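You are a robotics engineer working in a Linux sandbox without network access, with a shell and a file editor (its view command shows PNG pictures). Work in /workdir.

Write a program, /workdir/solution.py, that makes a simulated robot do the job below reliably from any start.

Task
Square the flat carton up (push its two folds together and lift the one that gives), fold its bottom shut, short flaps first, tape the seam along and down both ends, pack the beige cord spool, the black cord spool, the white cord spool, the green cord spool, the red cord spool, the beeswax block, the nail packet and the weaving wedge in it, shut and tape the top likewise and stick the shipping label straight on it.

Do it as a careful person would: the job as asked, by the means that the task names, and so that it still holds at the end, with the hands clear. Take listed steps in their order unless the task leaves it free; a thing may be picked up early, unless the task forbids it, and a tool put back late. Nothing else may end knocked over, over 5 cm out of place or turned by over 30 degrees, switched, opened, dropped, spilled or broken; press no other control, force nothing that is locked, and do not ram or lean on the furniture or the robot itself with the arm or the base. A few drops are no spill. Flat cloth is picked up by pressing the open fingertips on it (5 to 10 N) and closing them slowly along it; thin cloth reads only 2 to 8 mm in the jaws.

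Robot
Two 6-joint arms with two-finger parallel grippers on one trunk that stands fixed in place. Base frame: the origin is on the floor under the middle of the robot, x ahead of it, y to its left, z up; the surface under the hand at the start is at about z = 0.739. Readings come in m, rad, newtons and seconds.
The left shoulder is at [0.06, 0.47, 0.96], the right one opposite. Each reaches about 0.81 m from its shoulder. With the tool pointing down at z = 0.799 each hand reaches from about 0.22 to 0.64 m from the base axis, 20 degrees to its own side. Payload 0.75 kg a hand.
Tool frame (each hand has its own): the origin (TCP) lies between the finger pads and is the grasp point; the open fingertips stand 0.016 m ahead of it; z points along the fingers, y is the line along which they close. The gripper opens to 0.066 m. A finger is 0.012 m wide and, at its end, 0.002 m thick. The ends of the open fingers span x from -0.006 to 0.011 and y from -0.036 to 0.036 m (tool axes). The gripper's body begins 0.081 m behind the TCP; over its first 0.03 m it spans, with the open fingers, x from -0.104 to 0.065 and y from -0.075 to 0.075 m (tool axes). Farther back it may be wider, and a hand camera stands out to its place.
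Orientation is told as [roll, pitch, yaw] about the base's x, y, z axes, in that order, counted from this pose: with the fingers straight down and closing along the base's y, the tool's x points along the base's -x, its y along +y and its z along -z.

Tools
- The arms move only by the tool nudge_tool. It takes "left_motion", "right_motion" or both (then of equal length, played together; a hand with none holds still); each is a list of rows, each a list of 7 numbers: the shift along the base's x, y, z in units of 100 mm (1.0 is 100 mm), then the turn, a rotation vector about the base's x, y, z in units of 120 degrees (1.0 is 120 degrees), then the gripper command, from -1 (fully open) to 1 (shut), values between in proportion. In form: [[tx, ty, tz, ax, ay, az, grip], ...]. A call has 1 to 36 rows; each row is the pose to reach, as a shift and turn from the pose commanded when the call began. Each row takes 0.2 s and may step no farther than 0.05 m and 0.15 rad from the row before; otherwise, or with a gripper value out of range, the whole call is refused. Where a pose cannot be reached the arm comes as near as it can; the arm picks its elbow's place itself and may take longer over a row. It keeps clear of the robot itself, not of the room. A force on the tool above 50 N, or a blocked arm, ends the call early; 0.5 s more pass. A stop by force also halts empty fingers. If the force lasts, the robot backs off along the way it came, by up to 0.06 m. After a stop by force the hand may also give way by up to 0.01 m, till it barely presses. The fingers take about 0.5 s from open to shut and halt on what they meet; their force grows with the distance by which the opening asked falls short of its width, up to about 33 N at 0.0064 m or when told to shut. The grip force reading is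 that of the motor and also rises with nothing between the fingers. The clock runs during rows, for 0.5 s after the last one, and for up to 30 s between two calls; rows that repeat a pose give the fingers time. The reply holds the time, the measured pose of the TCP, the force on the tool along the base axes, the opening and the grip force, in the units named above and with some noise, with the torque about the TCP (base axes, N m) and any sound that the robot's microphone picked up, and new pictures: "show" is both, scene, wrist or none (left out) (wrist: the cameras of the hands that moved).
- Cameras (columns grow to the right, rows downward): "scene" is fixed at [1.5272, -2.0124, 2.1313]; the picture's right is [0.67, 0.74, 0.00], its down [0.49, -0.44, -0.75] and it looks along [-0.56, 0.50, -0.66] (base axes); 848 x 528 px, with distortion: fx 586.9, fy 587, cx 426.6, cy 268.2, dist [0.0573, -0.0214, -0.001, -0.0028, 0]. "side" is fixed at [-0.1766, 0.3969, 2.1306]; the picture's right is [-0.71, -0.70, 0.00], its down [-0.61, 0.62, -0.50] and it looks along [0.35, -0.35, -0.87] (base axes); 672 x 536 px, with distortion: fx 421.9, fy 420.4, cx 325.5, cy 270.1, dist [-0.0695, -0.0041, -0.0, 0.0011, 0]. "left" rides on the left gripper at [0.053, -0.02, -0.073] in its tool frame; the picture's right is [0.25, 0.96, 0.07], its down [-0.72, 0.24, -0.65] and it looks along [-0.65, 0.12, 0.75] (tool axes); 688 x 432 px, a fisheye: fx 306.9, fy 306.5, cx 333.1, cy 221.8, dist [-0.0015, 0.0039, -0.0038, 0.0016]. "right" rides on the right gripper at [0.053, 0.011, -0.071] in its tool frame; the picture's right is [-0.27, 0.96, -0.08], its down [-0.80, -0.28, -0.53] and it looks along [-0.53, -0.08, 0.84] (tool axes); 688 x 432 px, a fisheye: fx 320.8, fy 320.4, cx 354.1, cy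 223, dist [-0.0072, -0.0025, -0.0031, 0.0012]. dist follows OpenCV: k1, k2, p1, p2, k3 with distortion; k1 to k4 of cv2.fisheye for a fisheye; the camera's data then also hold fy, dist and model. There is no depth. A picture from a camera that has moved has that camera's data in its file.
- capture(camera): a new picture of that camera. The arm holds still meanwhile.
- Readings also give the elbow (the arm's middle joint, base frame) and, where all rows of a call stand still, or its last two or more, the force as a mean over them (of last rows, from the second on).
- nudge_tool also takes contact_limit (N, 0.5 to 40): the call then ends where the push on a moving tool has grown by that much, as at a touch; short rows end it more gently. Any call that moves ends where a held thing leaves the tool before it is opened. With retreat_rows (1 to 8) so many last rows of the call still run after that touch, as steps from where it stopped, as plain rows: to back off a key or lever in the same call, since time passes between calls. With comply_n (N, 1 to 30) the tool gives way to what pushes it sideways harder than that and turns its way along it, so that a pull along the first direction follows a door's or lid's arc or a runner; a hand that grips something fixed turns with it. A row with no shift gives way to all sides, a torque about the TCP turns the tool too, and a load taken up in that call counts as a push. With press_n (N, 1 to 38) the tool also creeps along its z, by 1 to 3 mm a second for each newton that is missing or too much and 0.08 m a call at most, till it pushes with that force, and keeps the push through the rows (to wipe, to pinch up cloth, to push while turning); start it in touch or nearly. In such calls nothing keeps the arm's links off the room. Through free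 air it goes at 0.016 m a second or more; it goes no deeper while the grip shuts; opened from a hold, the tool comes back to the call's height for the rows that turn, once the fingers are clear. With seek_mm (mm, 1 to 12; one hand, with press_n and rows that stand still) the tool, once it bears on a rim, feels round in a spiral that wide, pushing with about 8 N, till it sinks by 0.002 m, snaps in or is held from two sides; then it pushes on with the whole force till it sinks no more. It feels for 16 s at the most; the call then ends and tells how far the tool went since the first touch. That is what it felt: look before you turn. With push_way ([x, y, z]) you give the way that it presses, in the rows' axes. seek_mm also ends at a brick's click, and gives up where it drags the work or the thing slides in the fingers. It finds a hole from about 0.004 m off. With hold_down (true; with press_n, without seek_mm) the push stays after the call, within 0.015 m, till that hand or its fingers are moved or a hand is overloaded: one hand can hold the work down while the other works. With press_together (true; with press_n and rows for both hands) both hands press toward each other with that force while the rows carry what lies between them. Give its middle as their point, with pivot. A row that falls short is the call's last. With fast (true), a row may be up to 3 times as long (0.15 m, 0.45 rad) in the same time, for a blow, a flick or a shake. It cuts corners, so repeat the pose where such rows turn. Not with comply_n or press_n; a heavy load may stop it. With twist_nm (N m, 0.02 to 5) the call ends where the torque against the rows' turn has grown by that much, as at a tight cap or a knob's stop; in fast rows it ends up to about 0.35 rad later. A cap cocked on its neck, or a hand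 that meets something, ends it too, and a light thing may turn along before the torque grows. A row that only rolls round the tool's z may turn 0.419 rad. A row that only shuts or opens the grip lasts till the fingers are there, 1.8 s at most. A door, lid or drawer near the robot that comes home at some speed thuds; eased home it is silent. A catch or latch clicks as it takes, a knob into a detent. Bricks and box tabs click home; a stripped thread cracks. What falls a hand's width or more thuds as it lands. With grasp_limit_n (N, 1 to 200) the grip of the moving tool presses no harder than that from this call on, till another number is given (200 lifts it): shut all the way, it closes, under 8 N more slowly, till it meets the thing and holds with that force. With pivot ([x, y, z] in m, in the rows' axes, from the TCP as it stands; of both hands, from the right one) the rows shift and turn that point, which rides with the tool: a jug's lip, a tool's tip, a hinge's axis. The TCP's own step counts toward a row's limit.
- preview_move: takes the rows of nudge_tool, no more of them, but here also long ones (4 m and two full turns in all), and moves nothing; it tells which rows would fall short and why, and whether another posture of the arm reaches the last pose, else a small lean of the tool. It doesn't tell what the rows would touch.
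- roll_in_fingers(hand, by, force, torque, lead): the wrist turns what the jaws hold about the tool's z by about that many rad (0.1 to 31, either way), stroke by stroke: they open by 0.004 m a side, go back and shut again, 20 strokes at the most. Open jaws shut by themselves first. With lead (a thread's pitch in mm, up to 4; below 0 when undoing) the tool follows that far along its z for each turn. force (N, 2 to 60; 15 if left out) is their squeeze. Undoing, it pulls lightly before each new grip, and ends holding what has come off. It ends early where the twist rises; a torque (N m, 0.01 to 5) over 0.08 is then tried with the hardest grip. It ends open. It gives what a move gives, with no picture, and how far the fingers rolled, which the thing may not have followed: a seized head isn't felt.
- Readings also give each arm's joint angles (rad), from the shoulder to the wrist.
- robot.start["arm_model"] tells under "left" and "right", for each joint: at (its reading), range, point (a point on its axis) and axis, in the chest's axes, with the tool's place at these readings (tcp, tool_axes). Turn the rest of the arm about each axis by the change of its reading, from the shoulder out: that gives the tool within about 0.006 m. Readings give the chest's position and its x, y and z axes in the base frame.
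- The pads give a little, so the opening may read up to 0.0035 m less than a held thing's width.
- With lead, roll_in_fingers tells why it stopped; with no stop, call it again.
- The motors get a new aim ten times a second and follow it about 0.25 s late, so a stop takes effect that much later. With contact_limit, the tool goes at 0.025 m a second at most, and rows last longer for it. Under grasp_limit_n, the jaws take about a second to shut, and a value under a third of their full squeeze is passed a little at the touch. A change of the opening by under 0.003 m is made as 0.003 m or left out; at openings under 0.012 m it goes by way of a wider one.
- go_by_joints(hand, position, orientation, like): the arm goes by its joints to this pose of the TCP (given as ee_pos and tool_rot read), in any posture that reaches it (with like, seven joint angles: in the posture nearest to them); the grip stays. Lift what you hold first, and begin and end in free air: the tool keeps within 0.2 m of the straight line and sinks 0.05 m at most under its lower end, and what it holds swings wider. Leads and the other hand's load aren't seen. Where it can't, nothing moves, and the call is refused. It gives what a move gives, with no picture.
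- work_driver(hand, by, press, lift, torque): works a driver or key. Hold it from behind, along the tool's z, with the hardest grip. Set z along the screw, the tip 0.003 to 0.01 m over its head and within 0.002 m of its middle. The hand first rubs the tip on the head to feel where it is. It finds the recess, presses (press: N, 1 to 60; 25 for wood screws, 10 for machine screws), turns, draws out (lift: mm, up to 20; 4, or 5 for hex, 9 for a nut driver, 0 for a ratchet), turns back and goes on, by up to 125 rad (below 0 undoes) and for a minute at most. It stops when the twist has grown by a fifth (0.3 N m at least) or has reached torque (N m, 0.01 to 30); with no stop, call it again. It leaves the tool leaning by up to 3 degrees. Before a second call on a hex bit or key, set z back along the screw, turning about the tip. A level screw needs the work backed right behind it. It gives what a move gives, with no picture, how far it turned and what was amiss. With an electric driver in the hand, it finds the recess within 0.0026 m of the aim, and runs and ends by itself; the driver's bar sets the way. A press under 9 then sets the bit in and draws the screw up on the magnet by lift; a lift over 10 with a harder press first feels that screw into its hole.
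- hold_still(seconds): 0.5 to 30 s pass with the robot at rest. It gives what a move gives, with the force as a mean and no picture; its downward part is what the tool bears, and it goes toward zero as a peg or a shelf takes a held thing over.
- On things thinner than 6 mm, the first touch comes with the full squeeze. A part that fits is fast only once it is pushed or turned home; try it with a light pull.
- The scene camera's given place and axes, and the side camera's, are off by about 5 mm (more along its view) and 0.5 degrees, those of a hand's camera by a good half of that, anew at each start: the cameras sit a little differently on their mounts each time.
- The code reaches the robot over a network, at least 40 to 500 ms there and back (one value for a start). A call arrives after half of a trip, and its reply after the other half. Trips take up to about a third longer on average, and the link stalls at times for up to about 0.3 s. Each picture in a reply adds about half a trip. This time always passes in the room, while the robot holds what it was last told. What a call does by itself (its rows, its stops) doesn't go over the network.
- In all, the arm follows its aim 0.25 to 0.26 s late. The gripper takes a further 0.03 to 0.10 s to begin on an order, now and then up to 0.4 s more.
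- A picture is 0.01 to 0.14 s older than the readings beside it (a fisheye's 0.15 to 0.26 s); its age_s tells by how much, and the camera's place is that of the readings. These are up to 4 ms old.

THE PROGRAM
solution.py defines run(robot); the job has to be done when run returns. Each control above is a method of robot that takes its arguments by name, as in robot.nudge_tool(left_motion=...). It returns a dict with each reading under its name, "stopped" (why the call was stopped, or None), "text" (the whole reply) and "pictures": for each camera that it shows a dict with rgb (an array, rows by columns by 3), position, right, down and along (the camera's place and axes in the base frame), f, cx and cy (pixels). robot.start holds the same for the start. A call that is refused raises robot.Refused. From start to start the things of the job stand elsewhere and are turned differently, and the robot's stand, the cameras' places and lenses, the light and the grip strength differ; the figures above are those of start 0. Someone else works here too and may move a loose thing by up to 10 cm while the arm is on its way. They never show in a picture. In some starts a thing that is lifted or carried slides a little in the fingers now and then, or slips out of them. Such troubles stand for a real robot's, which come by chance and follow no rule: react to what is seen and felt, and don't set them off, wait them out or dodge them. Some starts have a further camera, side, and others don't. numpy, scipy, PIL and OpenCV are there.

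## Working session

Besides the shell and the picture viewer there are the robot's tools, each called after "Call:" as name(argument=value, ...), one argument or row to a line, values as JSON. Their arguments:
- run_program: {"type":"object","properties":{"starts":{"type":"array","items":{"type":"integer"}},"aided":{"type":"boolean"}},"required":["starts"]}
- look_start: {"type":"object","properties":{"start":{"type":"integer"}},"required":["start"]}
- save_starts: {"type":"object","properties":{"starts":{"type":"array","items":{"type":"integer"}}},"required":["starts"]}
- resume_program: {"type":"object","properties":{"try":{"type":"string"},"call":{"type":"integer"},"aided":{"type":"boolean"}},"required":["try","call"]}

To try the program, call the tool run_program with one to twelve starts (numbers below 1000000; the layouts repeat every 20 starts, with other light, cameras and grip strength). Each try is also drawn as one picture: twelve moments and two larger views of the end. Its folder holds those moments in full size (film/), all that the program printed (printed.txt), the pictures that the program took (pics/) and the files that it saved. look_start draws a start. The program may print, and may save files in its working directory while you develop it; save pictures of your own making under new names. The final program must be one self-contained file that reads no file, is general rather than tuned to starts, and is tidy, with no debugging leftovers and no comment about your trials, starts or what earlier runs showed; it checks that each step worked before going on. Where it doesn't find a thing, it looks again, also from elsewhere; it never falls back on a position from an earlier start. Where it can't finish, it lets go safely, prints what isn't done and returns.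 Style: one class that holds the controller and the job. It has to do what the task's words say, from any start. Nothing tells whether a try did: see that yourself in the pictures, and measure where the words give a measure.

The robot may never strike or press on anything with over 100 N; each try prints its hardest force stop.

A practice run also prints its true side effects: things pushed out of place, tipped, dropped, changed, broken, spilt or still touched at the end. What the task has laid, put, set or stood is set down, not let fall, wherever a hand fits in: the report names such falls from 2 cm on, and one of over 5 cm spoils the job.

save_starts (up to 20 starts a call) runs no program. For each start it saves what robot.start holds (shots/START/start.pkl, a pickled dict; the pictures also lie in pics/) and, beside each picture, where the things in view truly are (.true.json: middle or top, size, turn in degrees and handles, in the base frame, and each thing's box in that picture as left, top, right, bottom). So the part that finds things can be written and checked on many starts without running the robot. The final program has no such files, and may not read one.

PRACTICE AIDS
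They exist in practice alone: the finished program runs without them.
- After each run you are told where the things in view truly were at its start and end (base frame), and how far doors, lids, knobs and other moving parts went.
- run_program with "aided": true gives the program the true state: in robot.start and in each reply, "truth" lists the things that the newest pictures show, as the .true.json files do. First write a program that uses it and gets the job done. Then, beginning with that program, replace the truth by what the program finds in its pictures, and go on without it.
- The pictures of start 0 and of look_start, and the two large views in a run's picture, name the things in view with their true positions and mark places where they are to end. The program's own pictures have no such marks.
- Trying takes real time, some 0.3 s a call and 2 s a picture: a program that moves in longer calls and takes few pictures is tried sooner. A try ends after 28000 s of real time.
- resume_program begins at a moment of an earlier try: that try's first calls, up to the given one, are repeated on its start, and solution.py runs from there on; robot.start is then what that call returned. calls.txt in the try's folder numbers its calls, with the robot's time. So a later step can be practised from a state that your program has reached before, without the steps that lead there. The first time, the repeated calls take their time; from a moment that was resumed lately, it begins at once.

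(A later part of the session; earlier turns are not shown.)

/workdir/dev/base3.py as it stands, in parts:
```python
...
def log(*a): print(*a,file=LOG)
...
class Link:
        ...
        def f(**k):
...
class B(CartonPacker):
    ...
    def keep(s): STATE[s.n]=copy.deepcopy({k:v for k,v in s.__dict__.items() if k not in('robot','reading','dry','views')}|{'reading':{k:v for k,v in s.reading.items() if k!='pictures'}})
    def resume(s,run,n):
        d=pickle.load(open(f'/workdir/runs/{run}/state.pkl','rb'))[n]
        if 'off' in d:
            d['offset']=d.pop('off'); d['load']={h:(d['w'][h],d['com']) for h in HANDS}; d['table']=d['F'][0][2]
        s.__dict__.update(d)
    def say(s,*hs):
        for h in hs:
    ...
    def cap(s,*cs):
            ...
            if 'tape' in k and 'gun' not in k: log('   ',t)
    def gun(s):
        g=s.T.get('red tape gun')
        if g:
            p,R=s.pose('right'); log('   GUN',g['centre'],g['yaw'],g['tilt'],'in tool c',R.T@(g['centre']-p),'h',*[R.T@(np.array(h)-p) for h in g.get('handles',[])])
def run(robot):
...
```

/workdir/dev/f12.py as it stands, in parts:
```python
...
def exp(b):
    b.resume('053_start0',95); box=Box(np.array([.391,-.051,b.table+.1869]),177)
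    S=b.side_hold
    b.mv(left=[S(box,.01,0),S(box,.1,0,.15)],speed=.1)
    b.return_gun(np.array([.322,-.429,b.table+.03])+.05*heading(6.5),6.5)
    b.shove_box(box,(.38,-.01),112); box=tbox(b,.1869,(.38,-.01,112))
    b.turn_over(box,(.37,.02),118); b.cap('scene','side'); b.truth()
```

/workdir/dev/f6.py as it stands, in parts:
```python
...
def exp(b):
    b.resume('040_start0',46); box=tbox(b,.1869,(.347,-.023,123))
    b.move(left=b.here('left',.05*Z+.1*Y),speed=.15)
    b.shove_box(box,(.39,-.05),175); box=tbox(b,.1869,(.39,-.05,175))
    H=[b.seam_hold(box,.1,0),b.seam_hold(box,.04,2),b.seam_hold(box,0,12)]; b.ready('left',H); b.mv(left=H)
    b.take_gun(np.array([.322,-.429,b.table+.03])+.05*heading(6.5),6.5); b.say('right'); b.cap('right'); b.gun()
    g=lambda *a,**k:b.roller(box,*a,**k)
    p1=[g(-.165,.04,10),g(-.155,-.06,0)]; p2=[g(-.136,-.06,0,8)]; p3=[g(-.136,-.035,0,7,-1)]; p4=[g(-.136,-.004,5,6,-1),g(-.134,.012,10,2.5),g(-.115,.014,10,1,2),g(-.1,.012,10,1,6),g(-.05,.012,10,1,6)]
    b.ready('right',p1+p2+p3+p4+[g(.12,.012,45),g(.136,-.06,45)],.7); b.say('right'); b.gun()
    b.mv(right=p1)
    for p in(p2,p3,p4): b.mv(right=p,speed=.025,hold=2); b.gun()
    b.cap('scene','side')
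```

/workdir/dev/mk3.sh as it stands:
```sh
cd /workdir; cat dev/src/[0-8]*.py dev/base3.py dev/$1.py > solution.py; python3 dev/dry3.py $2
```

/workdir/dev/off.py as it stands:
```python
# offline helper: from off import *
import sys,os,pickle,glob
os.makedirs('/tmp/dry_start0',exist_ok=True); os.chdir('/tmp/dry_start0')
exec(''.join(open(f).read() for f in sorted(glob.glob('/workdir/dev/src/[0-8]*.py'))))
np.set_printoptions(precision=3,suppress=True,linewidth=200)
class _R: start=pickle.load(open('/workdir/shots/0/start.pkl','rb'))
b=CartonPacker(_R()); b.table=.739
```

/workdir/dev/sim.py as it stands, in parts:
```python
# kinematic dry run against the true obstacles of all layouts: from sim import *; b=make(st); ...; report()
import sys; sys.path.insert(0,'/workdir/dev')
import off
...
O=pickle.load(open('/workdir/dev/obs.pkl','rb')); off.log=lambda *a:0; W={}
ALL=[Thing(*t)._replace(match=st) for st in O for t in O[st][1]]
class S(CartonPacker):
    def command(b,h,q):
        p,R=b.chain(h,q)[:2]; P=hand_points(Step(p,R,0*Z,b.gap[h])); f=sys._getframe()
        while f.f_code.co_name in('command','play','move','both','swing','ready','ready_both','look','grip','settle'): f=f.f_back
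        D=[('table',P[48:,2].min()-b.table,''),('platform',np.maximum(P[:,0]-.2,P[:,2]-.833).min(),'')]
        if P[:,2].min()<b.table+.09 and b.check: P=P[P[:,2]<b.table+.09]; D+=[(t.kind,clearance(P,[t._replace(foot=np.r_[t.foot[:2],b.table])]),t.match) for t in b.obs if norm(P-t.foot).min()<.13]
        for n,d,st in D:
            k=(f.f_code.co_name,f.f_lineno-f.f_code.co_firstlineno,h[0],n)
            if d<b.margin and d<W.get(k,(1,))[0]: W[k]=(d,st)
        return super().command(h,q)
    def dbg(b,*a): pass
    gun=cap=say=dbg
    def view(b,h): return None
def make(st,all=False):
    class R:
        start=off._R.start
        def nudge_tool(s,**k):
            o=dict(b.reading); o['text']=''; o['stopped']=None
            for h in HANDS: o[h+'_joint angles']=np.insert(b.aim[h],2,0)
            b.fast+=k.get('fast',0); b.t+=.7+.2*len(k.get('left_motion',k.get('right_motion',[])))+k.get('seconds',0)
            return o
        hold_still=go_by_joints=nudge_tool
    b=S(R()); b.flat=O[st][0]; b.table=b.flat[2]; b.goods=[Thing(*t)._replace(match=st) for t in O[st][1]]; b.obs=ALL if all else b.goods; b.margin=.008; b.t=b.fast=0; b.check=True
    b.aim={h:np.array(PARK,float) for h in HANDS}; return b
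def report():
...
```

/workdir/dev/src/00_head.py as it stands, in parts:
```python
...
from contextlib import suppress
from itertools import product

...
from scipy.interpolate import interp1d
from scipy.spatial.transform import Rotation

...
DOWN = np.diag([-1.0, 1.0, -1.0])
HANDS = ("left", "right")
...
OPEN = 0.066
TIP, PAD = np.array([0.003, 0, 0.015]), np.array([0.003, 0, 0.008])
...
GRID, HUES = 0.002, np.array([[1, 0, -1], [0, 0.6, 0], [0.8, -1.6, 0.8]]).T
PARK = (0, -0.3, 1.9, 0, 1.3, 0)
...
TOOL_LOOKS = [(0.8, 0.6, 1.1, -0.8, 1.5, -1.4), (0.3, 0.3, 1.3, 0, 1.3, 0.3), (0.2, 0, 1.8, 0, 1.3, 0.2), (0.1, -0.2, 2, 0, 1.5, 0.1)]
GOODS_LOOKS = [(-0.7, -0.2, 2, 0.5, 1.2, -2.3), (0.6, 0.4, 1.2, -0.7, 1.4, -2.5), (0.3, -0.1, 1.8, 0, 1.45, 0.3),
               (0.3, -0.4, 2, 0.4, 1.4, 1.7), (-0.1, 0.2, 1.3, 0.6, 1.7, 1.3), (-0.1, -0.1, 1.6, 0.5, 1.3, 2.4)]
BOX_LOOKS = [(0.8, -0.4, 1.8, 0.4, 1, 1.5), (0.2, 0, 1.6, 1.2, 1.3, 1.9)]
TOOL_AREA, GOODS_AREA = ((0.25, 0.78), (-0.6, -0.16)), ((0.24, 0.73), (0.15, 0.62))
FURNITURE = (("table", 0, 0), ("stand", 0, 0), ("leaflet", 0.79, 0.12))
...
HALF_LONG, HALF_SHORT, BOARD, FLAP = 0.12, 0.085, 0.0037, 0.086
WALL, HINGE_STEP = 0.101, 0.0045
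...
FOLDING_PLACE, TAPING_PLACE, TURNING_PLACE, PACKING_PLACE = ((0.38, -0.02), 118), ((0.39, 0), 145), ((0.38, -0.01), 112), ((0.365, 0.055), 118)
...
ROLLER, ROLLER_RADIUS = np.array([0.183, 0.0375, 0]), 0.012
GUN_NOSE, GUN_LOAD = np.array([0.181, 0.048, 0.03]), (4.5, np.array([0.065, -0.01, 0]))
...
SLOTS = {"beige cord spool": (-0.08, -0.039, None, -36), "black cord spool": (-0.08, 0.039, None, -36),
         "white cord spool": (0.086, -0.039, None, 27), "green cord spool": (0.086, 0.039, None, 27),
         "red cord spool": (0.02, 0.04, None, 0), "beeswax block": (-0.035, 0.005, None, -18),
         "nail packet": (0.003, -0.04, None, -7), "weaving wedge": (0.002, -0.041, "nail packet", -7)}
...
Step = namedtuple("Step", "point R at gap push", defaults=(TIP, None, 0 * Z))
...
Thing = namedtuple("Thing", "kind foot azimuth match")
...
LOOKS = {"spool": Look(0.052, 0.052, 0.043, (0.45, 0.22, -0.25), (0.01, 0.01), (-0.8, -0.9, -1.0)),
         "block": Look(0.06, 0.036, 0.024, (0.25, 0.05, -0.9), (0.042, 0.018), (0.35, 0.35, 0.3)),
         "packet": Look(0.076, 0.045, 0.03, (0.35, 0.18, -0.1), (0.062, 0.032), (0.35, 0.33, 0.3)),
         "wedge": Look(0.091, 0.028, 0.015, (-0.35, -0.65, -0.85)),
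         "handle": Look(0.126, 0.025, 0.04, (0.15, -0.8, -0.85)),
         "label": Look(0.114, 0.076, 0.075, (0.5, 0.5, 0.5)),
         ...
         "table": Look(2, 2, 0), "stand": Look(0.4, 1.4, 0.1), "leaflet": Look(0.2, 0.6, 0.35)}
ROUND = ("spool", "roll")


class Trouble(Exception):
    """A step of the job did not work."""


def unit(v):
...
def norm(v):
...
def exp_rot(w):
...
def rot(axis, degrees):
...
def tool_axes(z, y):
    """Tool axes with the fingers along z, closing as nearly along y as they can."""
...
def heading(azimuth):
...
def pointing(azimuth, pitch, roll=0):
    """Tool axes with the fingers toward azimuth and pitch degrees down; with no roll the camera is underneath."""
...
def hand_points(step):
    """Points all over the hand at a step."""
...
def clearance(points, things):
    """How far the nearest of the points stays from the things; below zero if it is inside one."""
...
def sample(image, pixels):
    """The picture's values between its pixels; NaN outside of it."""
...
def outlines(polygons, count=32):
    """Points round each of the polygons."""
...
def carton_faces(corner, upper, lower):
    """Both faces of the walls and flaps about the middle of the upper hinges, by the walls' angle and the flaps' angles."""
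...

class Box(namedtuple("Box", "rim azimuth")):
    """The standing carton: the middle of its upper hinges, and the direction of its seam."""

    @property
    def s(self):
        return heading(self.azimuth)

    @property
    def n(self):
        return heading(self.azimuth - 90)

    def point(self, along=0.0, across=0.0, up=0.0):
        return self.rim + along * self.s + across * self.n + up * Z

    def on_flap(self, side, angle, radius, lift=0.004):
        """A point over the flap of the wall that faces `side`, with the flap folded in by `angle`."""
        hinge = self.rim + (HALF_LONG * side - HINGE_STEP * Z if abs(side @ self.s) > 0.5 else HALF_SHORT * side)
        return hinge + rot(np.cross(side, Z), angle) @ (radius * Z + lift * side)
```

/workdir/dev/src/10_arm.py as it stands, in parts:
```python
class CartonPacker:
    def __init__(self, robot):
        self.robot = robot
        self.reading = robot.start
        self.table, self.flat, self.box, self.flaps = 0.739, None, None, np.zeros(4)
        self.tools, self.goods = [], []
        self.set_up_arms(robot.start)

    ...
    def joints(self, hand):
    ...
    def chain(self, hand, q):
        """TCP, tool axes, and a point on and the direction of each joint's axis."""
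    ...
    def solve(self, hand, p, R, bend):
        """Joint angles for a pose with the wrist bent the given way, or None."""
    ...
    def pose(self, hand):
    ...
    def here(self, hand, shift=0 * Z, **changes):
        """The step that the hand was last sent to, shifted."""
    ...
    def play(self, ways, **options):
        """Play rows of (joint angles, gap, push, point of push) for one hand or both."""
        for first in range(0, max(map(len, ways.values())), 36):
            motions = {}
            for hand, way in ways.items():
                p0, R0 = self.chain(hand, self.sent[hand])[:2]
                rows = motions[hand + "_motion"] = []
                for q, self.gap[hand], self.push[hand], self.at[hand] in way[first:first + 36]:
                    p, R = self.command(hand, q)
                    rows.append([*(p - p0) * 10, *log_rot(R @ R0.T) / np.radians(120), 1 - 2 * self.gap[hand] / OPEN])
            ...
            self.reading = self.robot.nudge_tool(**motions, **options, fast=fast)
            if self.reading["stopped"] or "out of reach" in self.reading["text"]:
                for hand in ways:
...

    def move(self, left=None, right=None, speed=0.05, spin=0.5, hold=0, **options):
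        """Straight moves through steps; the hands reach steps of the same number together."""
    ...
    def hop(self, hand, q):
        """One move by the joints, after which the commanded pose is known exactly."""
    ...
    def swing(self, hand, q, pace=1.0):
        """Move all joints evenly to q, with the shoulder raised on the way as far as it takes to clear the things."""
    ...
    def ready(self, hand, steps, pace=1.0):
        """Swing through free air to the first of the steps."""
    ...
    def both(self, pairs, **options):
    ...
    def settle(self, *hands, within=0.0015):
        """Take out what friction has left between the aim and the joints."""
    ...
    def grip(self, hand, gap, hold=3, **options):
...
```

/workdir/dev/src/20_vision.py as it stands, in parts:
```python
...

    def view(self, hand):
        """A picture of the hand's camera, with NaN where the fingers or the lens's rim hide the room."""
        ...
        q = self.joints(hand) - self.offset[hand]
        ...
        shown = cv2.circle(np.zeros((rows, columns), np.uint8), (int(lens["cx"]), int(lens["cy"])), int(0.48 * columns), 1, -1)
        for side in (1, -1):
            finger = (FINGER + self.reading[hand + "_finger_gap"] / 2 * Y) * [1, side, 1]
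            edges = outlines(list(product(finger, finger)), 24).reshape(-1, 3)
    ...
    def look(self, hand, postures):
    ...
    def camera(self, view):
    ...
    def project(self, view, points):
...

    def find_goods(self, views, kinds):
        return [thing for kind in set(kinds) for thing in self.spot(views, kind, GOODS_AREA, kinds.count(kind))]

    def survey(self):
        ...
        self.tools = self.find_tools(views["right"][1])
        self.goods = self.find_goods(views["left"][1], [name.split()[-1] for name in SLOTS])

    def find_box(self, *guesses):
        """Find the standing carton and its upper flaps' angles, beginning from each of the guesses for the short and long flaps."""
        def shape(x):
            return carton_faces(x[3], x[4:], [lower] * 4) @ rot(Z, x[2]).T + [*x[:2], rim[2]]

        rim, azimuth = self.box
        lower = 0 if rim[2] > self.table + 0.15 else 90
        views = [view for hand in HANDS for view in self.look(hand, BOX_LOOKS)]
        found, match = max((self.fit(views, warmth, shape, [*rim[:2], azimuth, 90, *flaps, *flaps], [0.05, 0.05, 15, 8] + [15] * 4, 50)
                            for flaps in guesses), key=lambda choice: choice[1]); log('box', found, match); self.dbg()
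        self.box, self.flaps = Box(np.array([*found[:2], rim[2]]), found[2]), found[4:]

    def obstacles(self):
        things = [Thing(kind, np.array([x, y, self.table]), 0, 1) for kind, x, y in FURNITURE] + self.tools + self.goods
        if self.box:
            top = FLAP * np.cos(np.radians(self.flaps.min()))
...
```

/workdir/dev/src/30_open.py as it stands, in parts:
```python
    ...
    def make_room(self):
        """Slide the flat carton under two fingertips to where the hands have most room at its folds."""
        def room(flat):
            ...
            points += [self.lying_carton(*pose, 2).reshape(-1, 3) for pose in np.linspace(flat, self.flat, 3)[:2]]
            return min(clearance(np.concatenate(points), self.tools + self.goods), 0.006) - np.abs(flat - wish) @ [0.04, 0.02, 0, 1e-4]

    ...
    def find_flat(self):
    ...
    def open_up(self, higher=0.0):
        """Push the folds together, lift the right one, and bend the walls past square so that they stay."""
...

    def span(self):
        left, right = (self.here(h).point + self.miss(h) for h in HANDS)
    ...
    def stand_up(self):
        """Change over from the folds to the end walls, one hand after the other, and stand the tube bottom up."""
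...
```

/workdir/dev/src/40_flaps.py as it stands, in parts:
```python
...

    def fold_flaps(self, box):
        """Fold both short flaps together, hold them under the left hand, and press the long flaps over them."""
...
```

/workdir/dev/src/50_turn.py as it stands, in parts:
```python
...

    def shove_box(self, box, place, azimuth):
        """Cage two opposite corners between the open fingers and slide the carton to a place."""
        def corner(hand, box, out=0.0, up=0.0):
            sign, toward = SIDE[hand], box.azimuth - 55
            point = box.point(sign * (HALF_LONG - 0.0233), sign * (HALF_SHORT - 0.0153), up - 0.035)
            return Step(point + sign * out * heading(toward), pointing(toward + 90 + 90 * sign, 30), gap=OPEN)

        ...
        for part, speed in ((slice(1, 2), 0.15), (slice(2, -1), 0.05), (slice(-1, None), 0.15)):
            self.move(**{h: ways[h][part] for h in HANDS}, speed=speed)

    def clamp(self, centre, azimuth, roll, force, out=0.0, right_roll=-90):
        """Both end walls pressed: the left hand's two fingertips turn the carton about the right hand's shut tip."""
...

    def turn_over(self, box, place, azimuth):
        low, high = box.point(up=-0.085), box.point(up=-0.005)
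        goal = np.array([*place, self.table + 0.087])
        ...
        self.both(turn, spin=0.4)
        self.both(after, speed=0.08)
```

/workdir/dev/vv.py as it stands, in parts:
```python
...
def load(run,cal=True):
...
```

View /tmp/m.png

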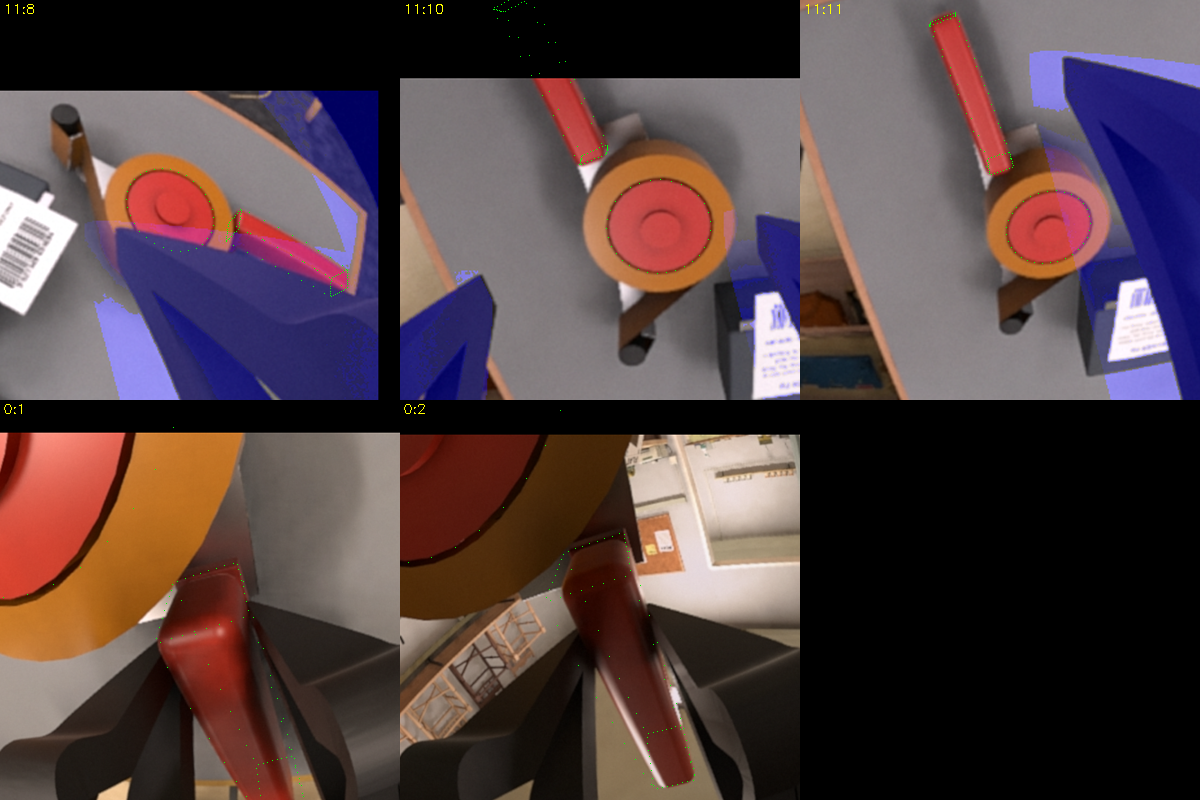

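```bash
cd /workdir && cp -r dev/src dev/old/src064 && python3 - <<'E'
import sys; sys.path.insert(0,'dev'); from ed import sub
sub('00','from itertools import product','from functools import partial\nfrom itertools import product')
sub('00','from scipy.spatial','from scipy.optimize import linear_sum_assignment\nfrom scipy.spatial')
sub('00','''ROUND = ("spool", "roll")
''','''ROUND = ("spool", "roll")

# The cords' colours, as log ratios to the wood of their spools.
CORDS = {"beige cord spool": (-0.74, -0.71, -0.45), "black cord spool": (-1.31, -1.15, -0.74), "white cord spool": (-0.54, -0.38, 0),
         "green cord spool": (-1.14, -0.86, -0.58), "red cord spool": (-0.91, -1.15, -0.82)}
''')
sub('00','''class Box(''','''def gun_faces():
    """The tape gun's red parts: the faces of its handle and the hub of its roll."""
    corners = np.array(list(product((-0.111, 0.015), (-0.0105, 0.0105), (-0.015, 0.015))))
    handle = corners[[[0, 1, 3, 2], [4, 5, 7, 6], [0, 1, 5, 4], [2, 3, 7, 6], [0, 2, 6, 4], [1, 3, 7, 5]]]
    return np.r_[outlines(handle), outlines([[[0.0767, -0.0227, -0.023] + 0.037 * heading(a) for a in range(0, 360, 10)]])]


def kind_of(name):
    return name.split()[-1]


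class Box(''')
sub('10','''        self.tools, self.goods = [], []
''','''        self.tools, self.goods, self.packed = [], {}, []
        self.gun, self.gun_place, self.sounds = None, None, ""
''')
sub('10','''            if self.reading["stopped"] or''','''            self.sounds += self.reading["text"].partition("heard:")[2].partition("\\n")[0]
            if self.reading["stopped"] or''')
sub('20','def view(self, hand):','def view(self, hand, fingers=(1, -1)):')
sub('20','''        for side in (1, -1):
            finger =''','''        for side in fingers:
            finger =''')
sub('20','''    def find_goods(self, views, kinds):
        return [thing for kind in set(kinds) for thing in self.spot(views, kind, GOODS_AREA, kinds.count(kind))]
''','''    def cord_colour(self, views, spool):
        colours = []
        for view in views:
            toward = self.camera(view)[0] - spool.foot
            ring = np.array([rot(Z, angle) @ unit(toward * [1, 1, 0]) for angle in range(-40, 41, 10)])
            points = spool.foot + np.array([0.021 * ring + 0.013 * Z, 0.016 * ring + LOOKS["spool"].height * Z])
            cord, wood = np.log(sample(view.colour, self.project(view, points)) + 8)
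            colours.extend(cord - wood if norm(toward[:2]) > 0.45 * toward[2] else np.nan * cord)
        return np.ma.median(np.ma.masked_invalid(colours), 0).filled(-0.8)

    def find_goods(self, views):
        """The goods that are still on the table, by name."""
        names = [name for name in SLOTS if name not in self.packed]
        goods = {name: self.spot(views, kind_of(name), GOODS_AREA)[0] for name in names if name not in CORDS}
        cords = [name for name in names if name in CORDS]
        if cords:
            spools = self.spot(views, "spool", GOODS_AREA, len(cords))
            misfit = [norm((self.cord_colour(views, spool) - [CORDS[name] for name in cords]) @ HUES) ** 2 for spool in spools]
            goods.update({cords[k]: spool for spool, k in zip(spools, linear_sum_assignment(misfit)[1])})
        return goods
''')
sub('20','''self.find_goods(views["left"][1], [name.split()[-1] for name in SLOTS])''','''self.find_goods(views["left"][1])''')
sub('20','''    def obstacles(self):
        things = [Thing(kind, np.array([x, y, self.table]), 0, 1) for kind, x, y in FURNITURE] + self.tools + self.goods
''','''    def obstacles(self):
        things = [Thing(kind, np.array([x, y, self.table]), 0, 1) for kind, x, y in FURNITURE] + self.tools + [*self.goods.values()]
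''')
sub('20','''    def find_box(self, *guesses):
        """Find the standing carton and its upper flaps' angles, beginning from each of the guesses for the short and long flaps."""
        def shape(x):
            return carton_faces(x[3], x[4:], [lower] * 4) @ rot(Z, x[2]).T + [*x[:2], rim[2]]

        rim, azimuth = self.box
        lower = 0 if rim[2] > self.table + 0.15 else 90
        views = [view for hand in HANDS for view in self.look(hand, BOX_LOOKS)]
        found, match = max((self.fit(views, warmth, shape, [*rim[:2], azimuth, 90, *flaps, *flaps], [0.05, 0.05, 15, 8] + [15] * 4, 50)
                            for flaps in guesses), key=lambda choice: choice[1]); log('box', found, match); self.dbg()
        self.box, self.flaps = Box(np.array([*found[:2], rim[2]]), found[2]), found[4:]
''','''    def standing_carton(self, x):
        """The standing carton, by its place, its seam's direction, its walls' angle and its upper flaps' angles."""
        lower = 0 if self.box.rim[2] > self.table + 0.15 else 90
        return carton_faces(x[3], x[4:], [lower] * 4) @ rot(Z, x[2]).T + [*x[:2], self.box.rim[2]]

    def find_box(self):
        """Find the standing carton, and whether its upper flaps are open, creased or shut."""
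        views = [view for hand in HANDS for view in self.look(hand, BOX_LOOKS)]
        guess, spread = [*self.box.rim[:2], self.box.azimuth, 90], [0.05, 0.05, 15, 8] + [15] * 4
        found, match = max((self.fit(views, warmth, self.standing_carton, guess + 2 * flaps, spread, reach)
                            for flaps in ([0, 0], [86, 46], [90, 90]) for reach in (25, 70)), key=lambda choice: choice[1]); log('box', found.round(3).tolist(), round(match, 2)); self.dbg()
        if match < 0.4:
            raise Trouble("the carton is not to be seen")
        self.box, self.flaps = Box(np.array([*found[:2], self.box.rim[2]]), found[2]), found[4:]
''')
sub('30','self.tools + self.goods)','self.tools + [*self.goods.values()])')
sub('30','''    def span(self):''','''    def square_up(self):
        if not self.box:
            self.make_room()
            self.find_flat()
            self.open_up()
            self.stand_up()

    def span(self):''')
sub('40','''    def fold_flaps(self, box):''','''    def fold(self):
        self.bring(*FOLDING_PLACE)
        self.fold_flaps(self.box)

    def fold_flaps(self, box):''')
sub('50','''    def shove_box(''','''    def bring(self, place, azimuth):
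        """Find the carton, and slide it to a place unless it stands there."""
        for _ in range(4):
            self.find_box()
            if norm(self.box.rim[:2] - place) < 0.013 and abs(self.box.azimuth - azimuth) < 5:
                return
            self.shove_box(self.box, place, azimuth)
        raise Trouble("the carton does not slide to its place")

    def shove_box(''')
sub('50','''            self.move(**{h: ways[h][part] for h in HANDS}, speed=speed)
''','''            self.move(**{h: ways[h][part] for h in HANDS}, speed=speed)
        self.box = boxes[-1]
''')
sub('50','''    def turn_over(self, box, place, azimuth):
''','''    def turn_over(self):
        self.bring(*TURNING_PLACE)
        box, (place, azimuth) = self.box, TURNING_PLACE
''')
sub('50','''        self.both(after, speed=0.08)
''','''        self.box, self.flaps = Box(np.array([*place, self.table + WALL + BOARD]), azimuth), np.zeros(4)
        self.both(after, speed=0.08)
        self.bring(*PACKING_PLACE)
''')
E
cat > dev/src/60_tape.py <<'E'

    # ------------------------------------------------------------------ taping

    def lying_gun(self, x):
        return gun_faces() @ pointing(x[2], 90, 180).T + [*x[:2], self.table + 0.03]

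    def gun_steps(self):
        """The hand's way down to the lying gun, and the gun's way over its nose onto its edge and upright into the air."""
        def turned(yaw, pitch, roll):
            return rot(Z, yaw) @ rot(Y, pitch) @ rot(X, roll) @ pointing(0, 90, 180)

        grasp, azimuth = np.array([*self.gun_place[:2], self.table + 0.03]), self.gun_place[2]
        nose = grasp + turned(azimuth, 0, 0) @ GUN_NOSE
        down = [Step(grasp + up * Z, turned(azimuth, 0, 6 + 30 * up), 0 * Z, 0.05) for up in (0.18, 0.055, 0)]
        rise = [Step(nose, turned(azimuth, pitch, roll), GUN_NOSE) for pitch, roll in ((0, 6), (6, 25), (20, 55))]
        rise.append(Step(nose + 0.05 * Z, turned(-28, 45, 64), GUN_NOSE))
        return down, rise + [Step(np.array([0.5, -0.38, self.table + 0.15]), turned(-35, 90, 90), GUN_NOSE)]

    def with_gun(self, steps):
        """The hand's steps for steps of the gun, as it now sits in the fingers."""
        shift, R = self.gun[:3], exp_rot(self.gun[3:])
        return [step._replace(R=step.R @ R.T, at=shift + R @ step.at) for step in steps]

    def gun_sits_well(self):
        """Measure how the gun sits in the fingers."""
        view = self.view("right", fingers=())
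        p, R = self.pose("right")
        self.gun, match = max((self.fit([view], redness, lambda x: p + (gun_faces() @ exp_rot(x[3:]).T + x[:3]) @ R.T,
                                        [0, 0, slide, 0, pivot, 0], [0.02, 0.002, 0.02, 0.01, 0.3, 0.01], 60)
                               for slide in (0, 0.02) for pivot in (-0.4, 0, 0.4)), key=lambda choice: choice[1]); log('gun', self.gun, round(match, 2)); self.tgun()
        return self.gun[2] < 0.017 and self.gun[0] > -0.008 and abs(self.gun[4]) < 0.15

    def take_gun(self, then):
        views = self.look("right", TOOL_LOOKS)
        self.tools = self.find_tools(views)
        handle = self.tools[1]
        guess = [*(handle.foot + 0.048 * heading(handle.azimuth))[:2], handle.azimuth]
        self.gun_place, match = self.fit(views, redness, self.lying_gun, guess, [0.02, 0.02, 10], 20); log('gun at', self.gun_place, round(match, 2))
        if match < 0.5:
            raise Trouble("the tape gun is not to be seen")
        down, rise = self.gun_steps()
        self.ready("right", down + rise + then)
        self.move(right=down[1], speed=0.12)
        seen, match = self.fit([self.view("right", fingers=())], redness, self.lying_gun, self.gun_place, [0.01, 0.01, 3], 40); log('hover', seen, round(match, 2))
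        if match < 0.25 or norm((seen - self.gun_place)[:2]) > 0.012:
            raise Trouble("the tape gun has been moved")
        self.gun_place[:2] = (self.gun_place[:2] + seen[:2]) / 2
        down, rise = self.gun_steps()
        self.move(right=down[2])
        if not 0.016 < self.grip("right", 0, hold=5, grasp_limit_n=200) < 0.028:
            raise Trouble("the fingers missed the tape gun's handle")
        self.gun, self.load["right"] = np.zeros(6), GUN_LOAD; self.gun_sits_well()
        self.move(right=rise[:3], speed=0.08, spin=0.35); self.gun_sits_well()
        self.move(right=rise[3:4], speed=0.08, spin=0.35); self.gun_sits_well()
        self.move(right=rise[4:], speed=0.08, spin=0.35)

    def return_gun(self):
        down, rise = self.gun_steps()
        self.move(right=self.with_gun(rise[::-1]), speed=0.08, spin=0.35)
        self.gun, self.load["right"] = None, (0.0, 0 * Z)
        self.grip("right", 0.05)
        self.move(right=down[1::-1], speed=0.12)

    def tape(self):
        self.bring(*TAPING_PLACE)
        box = self.box

        def roller(along, up, lean, forward=0.0, down=0.0):
            return Step(box.point(along, 0, BOARD + up), pointing(box.azimuth - 90, 0, -lean), ROLLER, 0, forward * box.s - down * Z)

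        def seam(up, force=0.0):
            return Step(box.point(0.045, 0, BOARD + up), pointing(box.azimuth + 180, 50), gap=OPEN, push=-force * Z)

        def side(up, force=0.0, forward=0.0, across=0.06):
            return Step(box.point(0.03, across, BOARD + up), pointing(box.azimuth + 90, 45), gap=OPEN, push=forward * box.s - force * Z)

        wall, top = HALF_LONG + BOARD + ROLLER_RADIUS, ROLLER_RADIUS
        hold, change = [seam(0.1), seam(0.04, 2), seam(0, 14)], [seam(0.03), side(0.03), side(0, 16)]
        approach = [roller(-wall - 0.03, 0.05, 10), roller(-wall - 0.02, -0.045, 0)]
        first_wall = [roller(-wall, -0.045, 0, 8), roller(-wall, -0.004, 3, 8, -2), roller(-wall, top, 8, 2.5, -1)]
        first_part = [roller(-0.124, top + 0.002, 10), roller(-0.124, top, 10, 0, 7), roller(-0.05, top, 10, 1, 7)]
        second_part = [roller(0.04, top, 20, 1, 7), roller(0.12, top, 50, 1, 7)]
        corner = [roller(wall + 0.006, top, 56), roller(wall + 0.006, -0.012, 56)]
        last_wall = [roller(wall, -0.012, 56, -11), roller(wall, -0.042, 56, -11, 1)]
        self.ready("left", hold + change)
        self.move(left=hold[1:]); self.dbg()
        self.take_gun(approach + first_wall + first_part + second_part + corner + last_wall)
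        self.move(right=approach[0], speed=0.1)
        if not self.gun_sits_well():
            raise Trouble("the tape gun slid in the fingers")
        self.sounds = ""
        self.move(right=self.with_gun(approach[1:]))
        self.move(right=self.with_gun(first_wall + first_part), speed=0.025); self.dbg()
        self.move(left=change, speed=0.08)
        self.gun_sits_well()
        self.move(right=self.with_gun(second_part + corner), speed=0.035); self.dbg()
        self.move(right=self.with_gun(last_wall), left=side(0, 16, 5), speed=0.02, hold=2); self.dbg()
        for lean in range(46, 20, -5):
            self.move(right=self.with_gun([roller(wall, -0.042, lean, -10)]), spin=0.2)
            if "snap" in self.sounds:
                break
        self.move(right=self.with_gun([roller(wall + 0.004, -0.042, 45), roller(wall + 0.03, -0.03, 45), roller(wall + 0.03, 0.06, 25)]),
                  left=side(0, 8), speed=0.08); self.dbg()
        self.move(right=self.with_gun([roller(0, 0.1, 10)]), left=[side(0.02), side(0.1, across=0.15)], speed=0.12)
        self.move(right=self.with_gun(approach[:1]), speed=0.12); log('SOUNDS', self.sounds)
        self.gun_sits_well()
        self.return_gun()
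E
cat > dev/src/70_pack.py <<'E'

    # ------------------------------------------------------------------ packing

    def grasp_steps(self, good, height, lean):
        """The way to a good that leaves the hand most room, leaning about as it will in the carton."""
        point, gap = good.foot + height * Z, min(OPEN, LOOKS[good.kind].width + 0.022)
        outward, others = unit((point - self.shoulder["left"]) * [1, 1, 0]), [x for x in self.obstacles()[1:] if x is not good]
        choices = []
        for turn, reach, share in product(range(0, 360, 15 if good.kind in ROUND else 180), range(0, 33, 8), (0.8, 0.4, 0)):
            R = rot(np.cross(outward, Z), reach) @ rot(Z, good.azimuth + turn) @ rot(Y, share * lean) @ DOWN
            steps = [Step(point + up * Z, R, PAD, gap) for up in (0.1, 0.045, 0)]
            angles = [self.solve("left", step.point - R @ PAD, R, 1) for step in steps]
            if all(q is not None and q[4] > 0.3 and q[2] > 0.75 and abs(q[5]) < 2.8 for q in angles):
                room = min(clearance(hand_points(steps[-1]), others), 0.012)
                choices.append((room - 0.0004 * reach + 0.0003 * share * abs(lean) - 0.001 * abs(angles[0][5]), steps))
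        if not choices:
            raise Trouble(f"the {good.kind} is out of reach")
        return max(choices, key=lambda choice: choice[0])[1]

    def pick(self, name, height):
        good = self.goods[name]
        grasp = self.grasp_steps(good, height, SLOTS[name][3])
        self.ready("left", grasp)
        self.move(left=grasp[1], speed=0.1)
        seen = min(self.spot([self.view("left")], good.kind, GOODS_AREA, 5), key=lambda thing: norm(thing.foot - good.foot)); log(name, good.foot, round(good.match, 2), seen.foot - good.foot, round(seen.match, 2))
        if seen.match < 0.4 or norm(seen.foot - good.foot) > 0.012:
            raise Trouble(f"the {name} is not where it was")
        self.move(left=[step._replace(point=step.point + 0.7 * (seen.foot - good.foot)) for step in grasp[1:]])
        width = self.grip("left", 0, hold=6, grasp_limit_n=20 if name in CORDS else 12); log('width', width)
        if not 0.6 < width / LOOKS[good.kind].width < 1.2:
            raise Trouble(f"the fingers missed the {name}")
        self.move(left=grasp[0]._replace(gap=None), speed=0.08)
        return width

    def slot(self, name, height, share=1.0):
        """The hand over a good's place, leaning so that its body stays midway between the flaps."""
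        box, (along, across, _, lean) = self.box, SLOTS[name]
        R = rot(box.s, -590 * across * share / np.cos(np.radians(0.8 * lean))) @ rot(box.n, lean * share) @ tool_axes(-Z, box.n)
        return Step(box.point(along * share, across * share, height - box.rim[2]), R, PAD)

    def pack(self, name):
        if not self.goods:
            self.bring(*PACKING_PLACE)
            self.goods = self.find_goods(self.look("left", GOODS_LOOKS))
        self.swing("right", np.array(PARK))
        look, (_, across, bearer, _) = LOOKS[kind_of(name)], SLOTS[name]
        height = look.height - 0.017 if name in CORDS else max(0.01, look.height - 0.013)
        floor = self.table + BOARD + (LOOKS[kind_of(bearer)].height if bearer else 0) + HINGE_STEP
        above = self.slot(name, self.box.rim[2] + FLAP + 0.06, 0.6)
        down = [self.slot(name, floor + height + 4 * abs(across) * look.width + up) for up in (0.1, 0.02, 0)]
        between = above._replace(point=self.box.point(0.17, 0.03, FLAP + 0.07))
        width = self.pick(name, height)
        self.ready("left", [between, above] + down)
        self.move(left=[above, down[0]], speed=0.12)
        self.move(left=down[1], speed=0.06)
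        self.move(left=down[2]._replace(push=-2 * Z), speed=0.03, hold=1); self.dbg()
        self.grip("left", min(OPEN, width + 0.012))
        self.packed.append(name)
        del self.goods[name]
        self.move(left=[down[0], above], speed=0.12); self.inbox()
        self.move(left=between, speed=0.12)
E
cat > dev/src/75_label.py <<'E'

    # ------------------------------------------------------------------ labelling

    def flat_label(self, x):
        corners = np.array([[1, 1, 0], [-1, 1, 0], [-1, -1, 0], [1, -1, 0]]) * LOOKS["label"][:3] / 2
        return outlines([corners @ rot(Z, x[3]).T + x[:3]], 48)

    def label(self):
        self.bring(*TURNING_PLACE)
        box = self.box
        views = self.look("right", TOOL_LOOKS)
        self.tools = self.find_tools(views)
        guess = [*self.tools[0].foot + LOOKS["label"].height * Z, self.tools[0].azimuth]
        found, match = self.fit(views, whiteness, self.flat_label, guess, [0.01, 0.01, 0.003, 10], 15); log('label', found, found - guess, match)

        def pinch(back, up, gap):
            return Step(found[:3] - (0.041 + back) * heading(found[3]) + up * Z, pointing(found[3], 22, 90), gap=gap)

        def lay(along, up, gap=0, pitch=30):
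            return Step(box.point(along, -0.04, BOARD + up), pointing(box.azimuth, pitch, 90), gap=gap)

        def press(along, up, force=0.0):
            return Step(box.point(along, -0.04, BOARD + up), pointing(box.azimuth + 180, 65), gap=0.04, push=-force * Z)

        take = [pinch(0.05, 0.08, 0.024), pinch(0.035, 0.002, 0.024), pinch(0, 0, 0.024)]
        carry = [pinch(0.01, 0.005, 0), pinch(0.04, 0.05, 0), pinch(0.04, 0.15, 0), lay(-0.045, 0.11)]
        self.ready("right", take + carry + [lay(-0.041, 0.008)])
        self.move(right=take[1]); self.settle("right"); self.view("right"); self.dbg()
        self.move(right=take[2], speed=0.03); self.view("right"); self.dbg()
        log(self.grip("right", 0, hold=5, grasp_limit_n=200)); self.view("right")
        self.move(right=carry[:2], speed=0.03); self.view("right"); self.tlabel()
        self.move(right=carry[2:], speed=0.1); self.view("right"); self.view("left"); self.tlabel()
        self.move(right=lay(-0.041, 0.04), speed=0.03); self.view("right"); self.tlabel()
        self.move(right=lay(-0.041, 0.008), speed=0.02); self.view("right"); self.tlabel()
        self.ready("left", [press(0.04, 0.08), press(0, 0)])
        for along in (0.04, 0.015):
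            self.move(left=[press(along, 0.012), press(along, 0, 6), press(along, 0, 6), press(along, 0.012)])
        self.move(left=[press(-0.005, 0.012), press(-0.005, 0, 8)]); self.view("right"); self.tlabel()
        self.move(right=[lay(-0.041, 0.01, 0.012), lay(-0.08, 0.01, 0.012)], speed=0.02); self.view("right"); self.tlabel()
        self.move(right=lay(-0.16, 0.08, 0.012), speed=0.1)
        for along in (-0.005, -0.028, -0.048):
            self.move(left=[press(along, 0.012), press(along, 0, 6), press(along, 0, 6), press(along, 0.012)])
        self.move(left=press(0, 0.1), speed=0.1)
        self.find_box(); self.tlabel()
E
cat > dev/src/80_job.py <<'E'

    # ------------------------------------------------------------------ the job

    def withdraw(self):
        """Put down what the hands hold and take them clear of the work."""
        for hand in HANDS:
            self.hop(hand, self.joints(hand))
        if self.gun is not None:
            self.move(right=self.here("right", 0.03 * Z))
            self.gun_sits_well()
            self.return_gun()
        for hand in HANDS:
            self.grip(hand, max(self.gap[hand], min(OPEN, self.reading[hand + "_finger_gap"] + 0.012)))
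            with suppress(Trouble):
                self.move(**{hand: self.here(hand, 0.05 * Z - 0.04 * self.here(hand).R[:, 2])})
            self.swing(hand, np.array(PARK))
        self.goods = {}

    def attempt(self, step):
        for _ in range(3):
            try:
                step()
                return True
            except (Trouble, self.robot.Refused) as trouble:
                self.note(trouble)
                with suppress(Trouble, self.robot.Refused):
                    self.withdraw()
        return False

    def steps(self):
        return [("find the things", self.survey), ("square the carton up", self.square_up), ("fold the bottom", self.fold),
                ("tape the bottom", self.tape), ("turn the carton over", self.turn_over),
                *((f"pack the {name}", partial(self.pack, name)) for name in SLOTS),
                ("fold the top", self.fold), ("tape the top", self.tape), ("stick the label on", self.label)]

    def work(self):
        steps = self.steps()
        while steps and self.attempt(steps[0][1]):
            del steps[0]
        if steps:
            print("Not done:", ", ".join(name for name, _ in steps))
E
python3 - <<'E'
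import sys; sys.path.insert(0,'dev'); from ed import sub
sub('base3.py','    def gun(s):','''    def note(s,e):
        import traceback; log('TROUBLE #%d'%s.n,[(f.name,f.lineno) for f in traceback.extract_tb(e.__traceback__)][1:4],repr(e)[:200])
    def inbox(b):
        b.cap('left')
        if 'inside' not in b.T: return
        i=b.T['inside']; box=Box(np.array([*i['top'][:2],b.table]),(i['yaw']-60)%180+60)
        log('  ',i['top'][:2],i['yaw'],*['%s(%d,%d,%d;%d)'%(n[:3],*(np.array([box.s,box.n,Z])@(b.T[n]['centre']-box.rim)*1000),b.T[n]['tilt']) for n in b.packed if n in b.T])
    def tlabel(b):
        t=b.T.get('shipping label'); log('  #%d LABEL'%b.n,t and [t[k] for k in('centre','size','yaw','tilt','foot_top_z')])
    def go(b,first=0,last=99):
        for k,(name,step) in list(enumerate(b.steps()))[first:last]:
            b.robot.hold_still(seconds=.5); log('== STEP %d %s #%d t%.0f pic%d'%(k,name,b.n,b.reading['time'],len(PICS)))
            if not b.attempt(step): break
    def tgun(s):''')
sub('base3.py',"log('   GUN',g['centre'],g['yaw'],g['tilt'],'in tool c',R.T@(g['centre']-p),'h',*[R.T@(np.array(h)-p) for h in g.get('handles',[])])","log('     true c',R.T@(g['centre']-p),'h',*[R.T@(np.array(h)-p) for h in g.get('handles',[])])")
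sub('base3.py',"        s.__dict__.update(d)\n","        s.__dict__.update(d); s.keep()\n")
sub('sim.py','gun=cap=say=dbg','tgun=cap=say=inbox=tlabel=dbg')
sub('sim.py','def view(b,h): return None','''def view(b,h,**k): return None
    def fit(b,v,f,s,g,*a): return np.array(g,float),1
    def gun_sits_well(b): return True
    def find_tools(b,v): return b.tools
    def spot(b,v,kind,*a): return [t._replace(match=1) for t in b.goods.values() if t.kind==kind]
    def find_box(b): [b.look(h,BOX_LOOKS) for h in HANDS]''')
sub('sim.py',"b.goods=[Thing(*t)._replace(match=st) for t in O[st][1]]; b.obs=ALL if all else b.goods;","T=[Thing(*t)._replace(match=st) for t in O[st][1]]; b.obs=ALL if all else T; b.tools=[t for k in('label','handle','feeder','roll') for t in T if t.kind==k]; b.goods=dict(zip(SLOTS,[t for k in('spool','block','packet','wedge') for t in T if t.kind==k]));")
sub('sim.py',"        for n,d,st in D:","""        if sys._getframe(2).f_code.co_name=='swing':
            A=hand_points(Step(p,R,0*Z,b.gap[h])); o=HANDS[h=='left']
            if b.box: D.append(('BOX',clearance(A,b.obstacles()[-1:]),''))
            D.append(('HAND',norm(A[::3,None]-hand_points(Step(*b.chain(o,b.aim[o])[:2],0*Z,b.gap[o]))[::2]).min()-.02,''))
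        for n,d,st in D:""")
E
cat > /tmp/t.py <<'E'
import sys; sys.path.insert(0,'/workdir/dev')
from sim import *
for st in eval(sys.argv[1]):
    b=make(st); b.margin=.004
    for name,step in b.steps()[1:]:
        try: step()
        except Trouble as e: print(name,e)
        b.obs=b.tools+[*b.goods.values()]
        if name[:4]in('fold','tape'): b.flaps=np.ones(4)*(46 if name[0]=='f' else 90)
    for k in list(W):
        if k[0] in('take_gun','return_gun') and k[3]=='handle': del W[k]
    print(st,round(b.t),end=' '); report()
E
time python3 /tmp/t.py 0,6
```

```text
tape the bottom the fingers missed the tape gun's handle
pack the beige cord spool the fingers missed the beige cord spool
pack the black cord spool the fingers missed the black cord spool
pack the white cord spool the fingers missed the white cord spool
pack the green cord spool the fingers missed the green cord spool
pack the red cord spool the fingers missed the red cord spool
pack the beeswax block the fingers missed the beeswax block
pack the nail packet the fingers missed the nail packet
pack the weaving wedge the fingers missed the weaving wedge
tape the top the fingers missed the tape gun's handle
0 980 take_gun 1 r BOX 0 st  | find_box 0 r roll -5 st 0 | turn_over 11 l platform -11 st  | turn_over 12 l platform -11 st  | turn_over 13 l platform 0 st  | pick 9 l spool -24 st 0 | pick 3 l spool -11 st 0 | pick 3 l BOX -5 st  | pick 9 l block -17 st 0 | pick 8 l spool 3 st 0 | pick 9 l packet -22 st 0 | pick 9 l wedge -13 st 0 | fold_flaps 43 l HAND 2 st  | label 21 r label -11 st 0 | label 22 r label -3 st 0 | label 23 r label -1 st 0 | 
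tape the bottom the fingers missed the tape gun's handle
pack the beige cord spool the fingers missed the beige cord spool
pack the black cord spool the fingers missed the black cord spool
pack the white cord spool the fingers missed the white cord spool
pack the green cord spool the fingers missed the green cord spool
pack the red cord spool the fingers missed the red cord spool
pack the beeswax block the fingers missed the beeswax block
pack the nail packet the fingers missed the nail packet
pack the weaving wedge the fingers missed the weaving wedge
tape the top the fingers missed the tape gun's handle
6 977 stand_up 13 r label -1 st 6 | take_gun 1 r BOX -3 st  | find_box 0 r handle -2 st 6 | find_box 0 r roll 2 st 6 | turn_over 11 l platform -7 st  | turn_over 11 r label -12 st 6 | turn_over 11 r feeder -28 st 6 | turn_over 12 l platform -7 st  | turn_over 12 r label -10 st 6 | turn_over 12 r feeder -24 st 6 | turn_over 13 l platform 3 st  | turn_over 13 r label 1 st 6 | turn_over 13 r feeder -7 st 6 | turn_over 15 r label -15 st 6 | turn_over 15 r feeder -32 st 6 | pick 9 l spool -24 st 6 | pick 3 l spool 1 st 6 | pick 9 l block -17 st 6 | pick 9 l packet -22 st 6 | pick 9 l wedge -13 st 6 | fold_flaps 43 l HAND 2 st  | shove_box 14 r feeder -10 st 6 | shove_box 14 r label -16 st 6 | label 21 r label -11 st 6 | label 22 r label -3 st 6 | label 23 r label -1 st 6 | 
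real	0m17.650s
user	0m17.725s
sys	0m0.057s
```

```bash
cd /workdir && python3 - <<'E'
import sys; sys.path.insert(0,'dev'); from ed import sub
sub('sim.py','    def gun_sits_well','''    def grip(b,h,gap,*a,**k):
        f=sys._getframe(1); w=LOOKS[f.f_locals['good'].kind].width if 'good' in f.f_locals else .022
        super().grip(h,gap or w,*a,**k); return w
    def gun_sits_well''')
sub('50','up - 0.035)','up - 0.028)'); sub('50','90 * sign, 30)','90 * sign, 41)')
E
cat > /tmp/u.py <<'E'
import sys; sys.path.insert(0,'/workdir/dev')
from sim import *
for rr in (-90,90,0):
  for az in (95,103,112):
    b=make(0,True); b.margin=.004; off.TURNING_PLACE=((.38,0),az); CartonPacker.clamp.__defaults__=(0.,rr)
    b.box=Box(np.array([.39,0,b.table+.187]),145); b.flaps=np.ones(4)*90
    try: b.turn_over()
    except Trouble as e: print(e)
    print(rr,az,end=' '); report()
E
python3 /tmp/u.py
```

```text
the left arm has no posture for the way from [0.351 0.178 1.028]
-90 95 
-90 103 turn_over 11 l spool 0 st 8 | turn_over 11 r label -16 st 6 | turn_over 11 r feeder -1 st 6 | turn_over 12 l spool 0 st 8 | turn_over 12 r label -12 st 6 | turn_over 12 r feeder 0 st 6 | turn_over 15 l spool -14 st 8 | turn_over 15 r label -22 st 6 | turn_over 15 r feeder -3 st 6 | shove_box 14 r platform 1 st  | 
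-90 112 turn_over 11 l platform -11 st  | turn_over 11 r label -10 st 6 | turn_over 11 r feeder -18 st 6 | turn_over 12 l platform -11 st  | turn_over 12 r label -8 st 6 | turn_over 12 r feeder -15 st 6 | turn_over 13 l platform 0 st  | turn_over 13 r label 3 st 6 | turn_over 13 r feeder 2 st 6 | turn_over 15 r label -13 st 6 | turn_over 15 r feeder -23 st 6 | 
the left arm has no posture for the way from [0.351 0.178 1.028]
90 95 
90 103 turn_over 11 l spool 0 st 8 | turn_over 11 r label -9 st 6 | turn_over 11 r feeder -20 st 6 | turn_over 12 l spool 0 st 8 | turn_over 12 r label -5 st 6 | turn_over 12 r feeder -18 st 6 | turn_over 13 r feeder -8 st 6 | turn_over 13 r label 1 st 16 | turn_over 15 l spool -14 st 8 | turn_over 15 r feeder -22 st 6 | turn_over 15 r label -15 st 6 | shove_box 14 r platform 1 st  | 
90 112 turn_over 11 l platform -11 st  | turn_over 11 r label -12 st 6 | turn_over 11 r feeder -9 st 6 | turn_over 12 l platform -11 st  | turn_over 12 r label -9 st 6 | turn_over 12 r feeder -5 st 6 | turn_over 13 l platform 0 st  | turn_over 13 r feeder 0 st 15 | turn_over 15 r feeder -13 st 6 | turn_over 15 r label -17 st 6 | 
the left arm has no posture for the way from [0.351 0.178 1.028]
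0 95 
0 103 turn_over 11 l spool 0 st 8 | turn_over 12 l spool 0 st 8 | turn_over 15 l spool -14 st 8 | turn_over 15 r feeder 2 st 6 | shove_box 14 r platform 1 st  | 
0 112 turn_over 11 l platform -11 st  | turn_over 12 l platform -11 st  | turn_over 13 l platform 0 st  | 
```

```bash
cd /workdir && python3 - <<'E'
import sys; sys.path.insert(0,'dev'); from ed import sub
sub('50','right_roll=-90','right_roll=0'); sub('50','(0, 0), (0, 0.03), (0.2, 0.04)','(0, 0), (0.01, 0.02), (0.2, 0.04)')
sub('00','((0.38, -0.01), 112)','((0.38, -0.015), 108)')
sub('60','self.look("right", TOOL_LOOKS)','self.look("right", TOOL_LOOKS[1:])'); sub('75','self.look("right", TOOL_LOOKS)','self.look("right", TOOL_LOOKS[1:])')
E
sed -i "s/ and k\[3\]=='handle': del/ and k[3]=='handle' or k[0]=='pick' and k[1]>8 or k[0]==k[3]=='label': del/" /tmp/t.py; time python3 /tmp/t.py 0,1,2,3,4,6,7,8,11,12
```

```text
0 1247 turn_over 11 l platform -3 st  | turn_over 12 l platform -1 st  | fold_flaps 43 l HAND 2 st  | 
1 1249 turn_over 11 l platform -3 st  | turn_over 12 l platform -1 st  | pick 4 l spool 1 st 1 | pick 8 l spool -1 st 1 | fold_flaps 43 l HAND 2 st  | label 20 r roll -16 st 1 | label 21 r roll -12 st 1 | label 22 r roll -7 st 1 | label 23 r roll -5 st 1 | 
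2 1245 turn_over 11 l platform -3 st  | turn_over 12 l platform -1 st  | fold_flaps 43 l HAND 2 st  | 
3 1238 open_up 31 l spool 0 st 3 | turn_over 11 l platform -3 st  | turn_over 12 l platform -1 st  | fold_flaps 43 l HAND 2 st  | 
4 1249 turn_over 11 l platform -3 st  | turn_over 12 l platform -1 st  | turn_over 13 l platform 3 st  | pick 8 l block 3 st 4 | fold_flaps 43 l HAND 2 st  | 
6 1235 stand_up 13 r label -1 st 6 | turn_over 11 l platform -3 st  | turn_over 11 r feeder 2 st 6 | turn_over 12 l platform -1 st  | fold_flaps 43 l HAND 2 st  | 
7 1243 turn_over 11 l platform -3 st  | turn_over 12 l platform -1 st  | fold_flaps 43 l HAND 2 st  | 
8 1244 open_up 31 l spool 3 st 8 | turn_over 11 l platform -3 st  | turn_over 12 l platform -1 st  | fold_flaps 43 l HAND 2 st  | 
11 1244 turn_over 11 l platform -3 st  | turn_over 12 l platform -1 st  | fold_flaps 43 l HAND 2 st  | 
12 1242 turn_over 11 l platform -3 st  | turn_over 12 l platform -1 st  | fold_flaps 43 l HAND 2 st  | 
real	1m13.094s
user	1m13.247s
sys	0m0.032s
```

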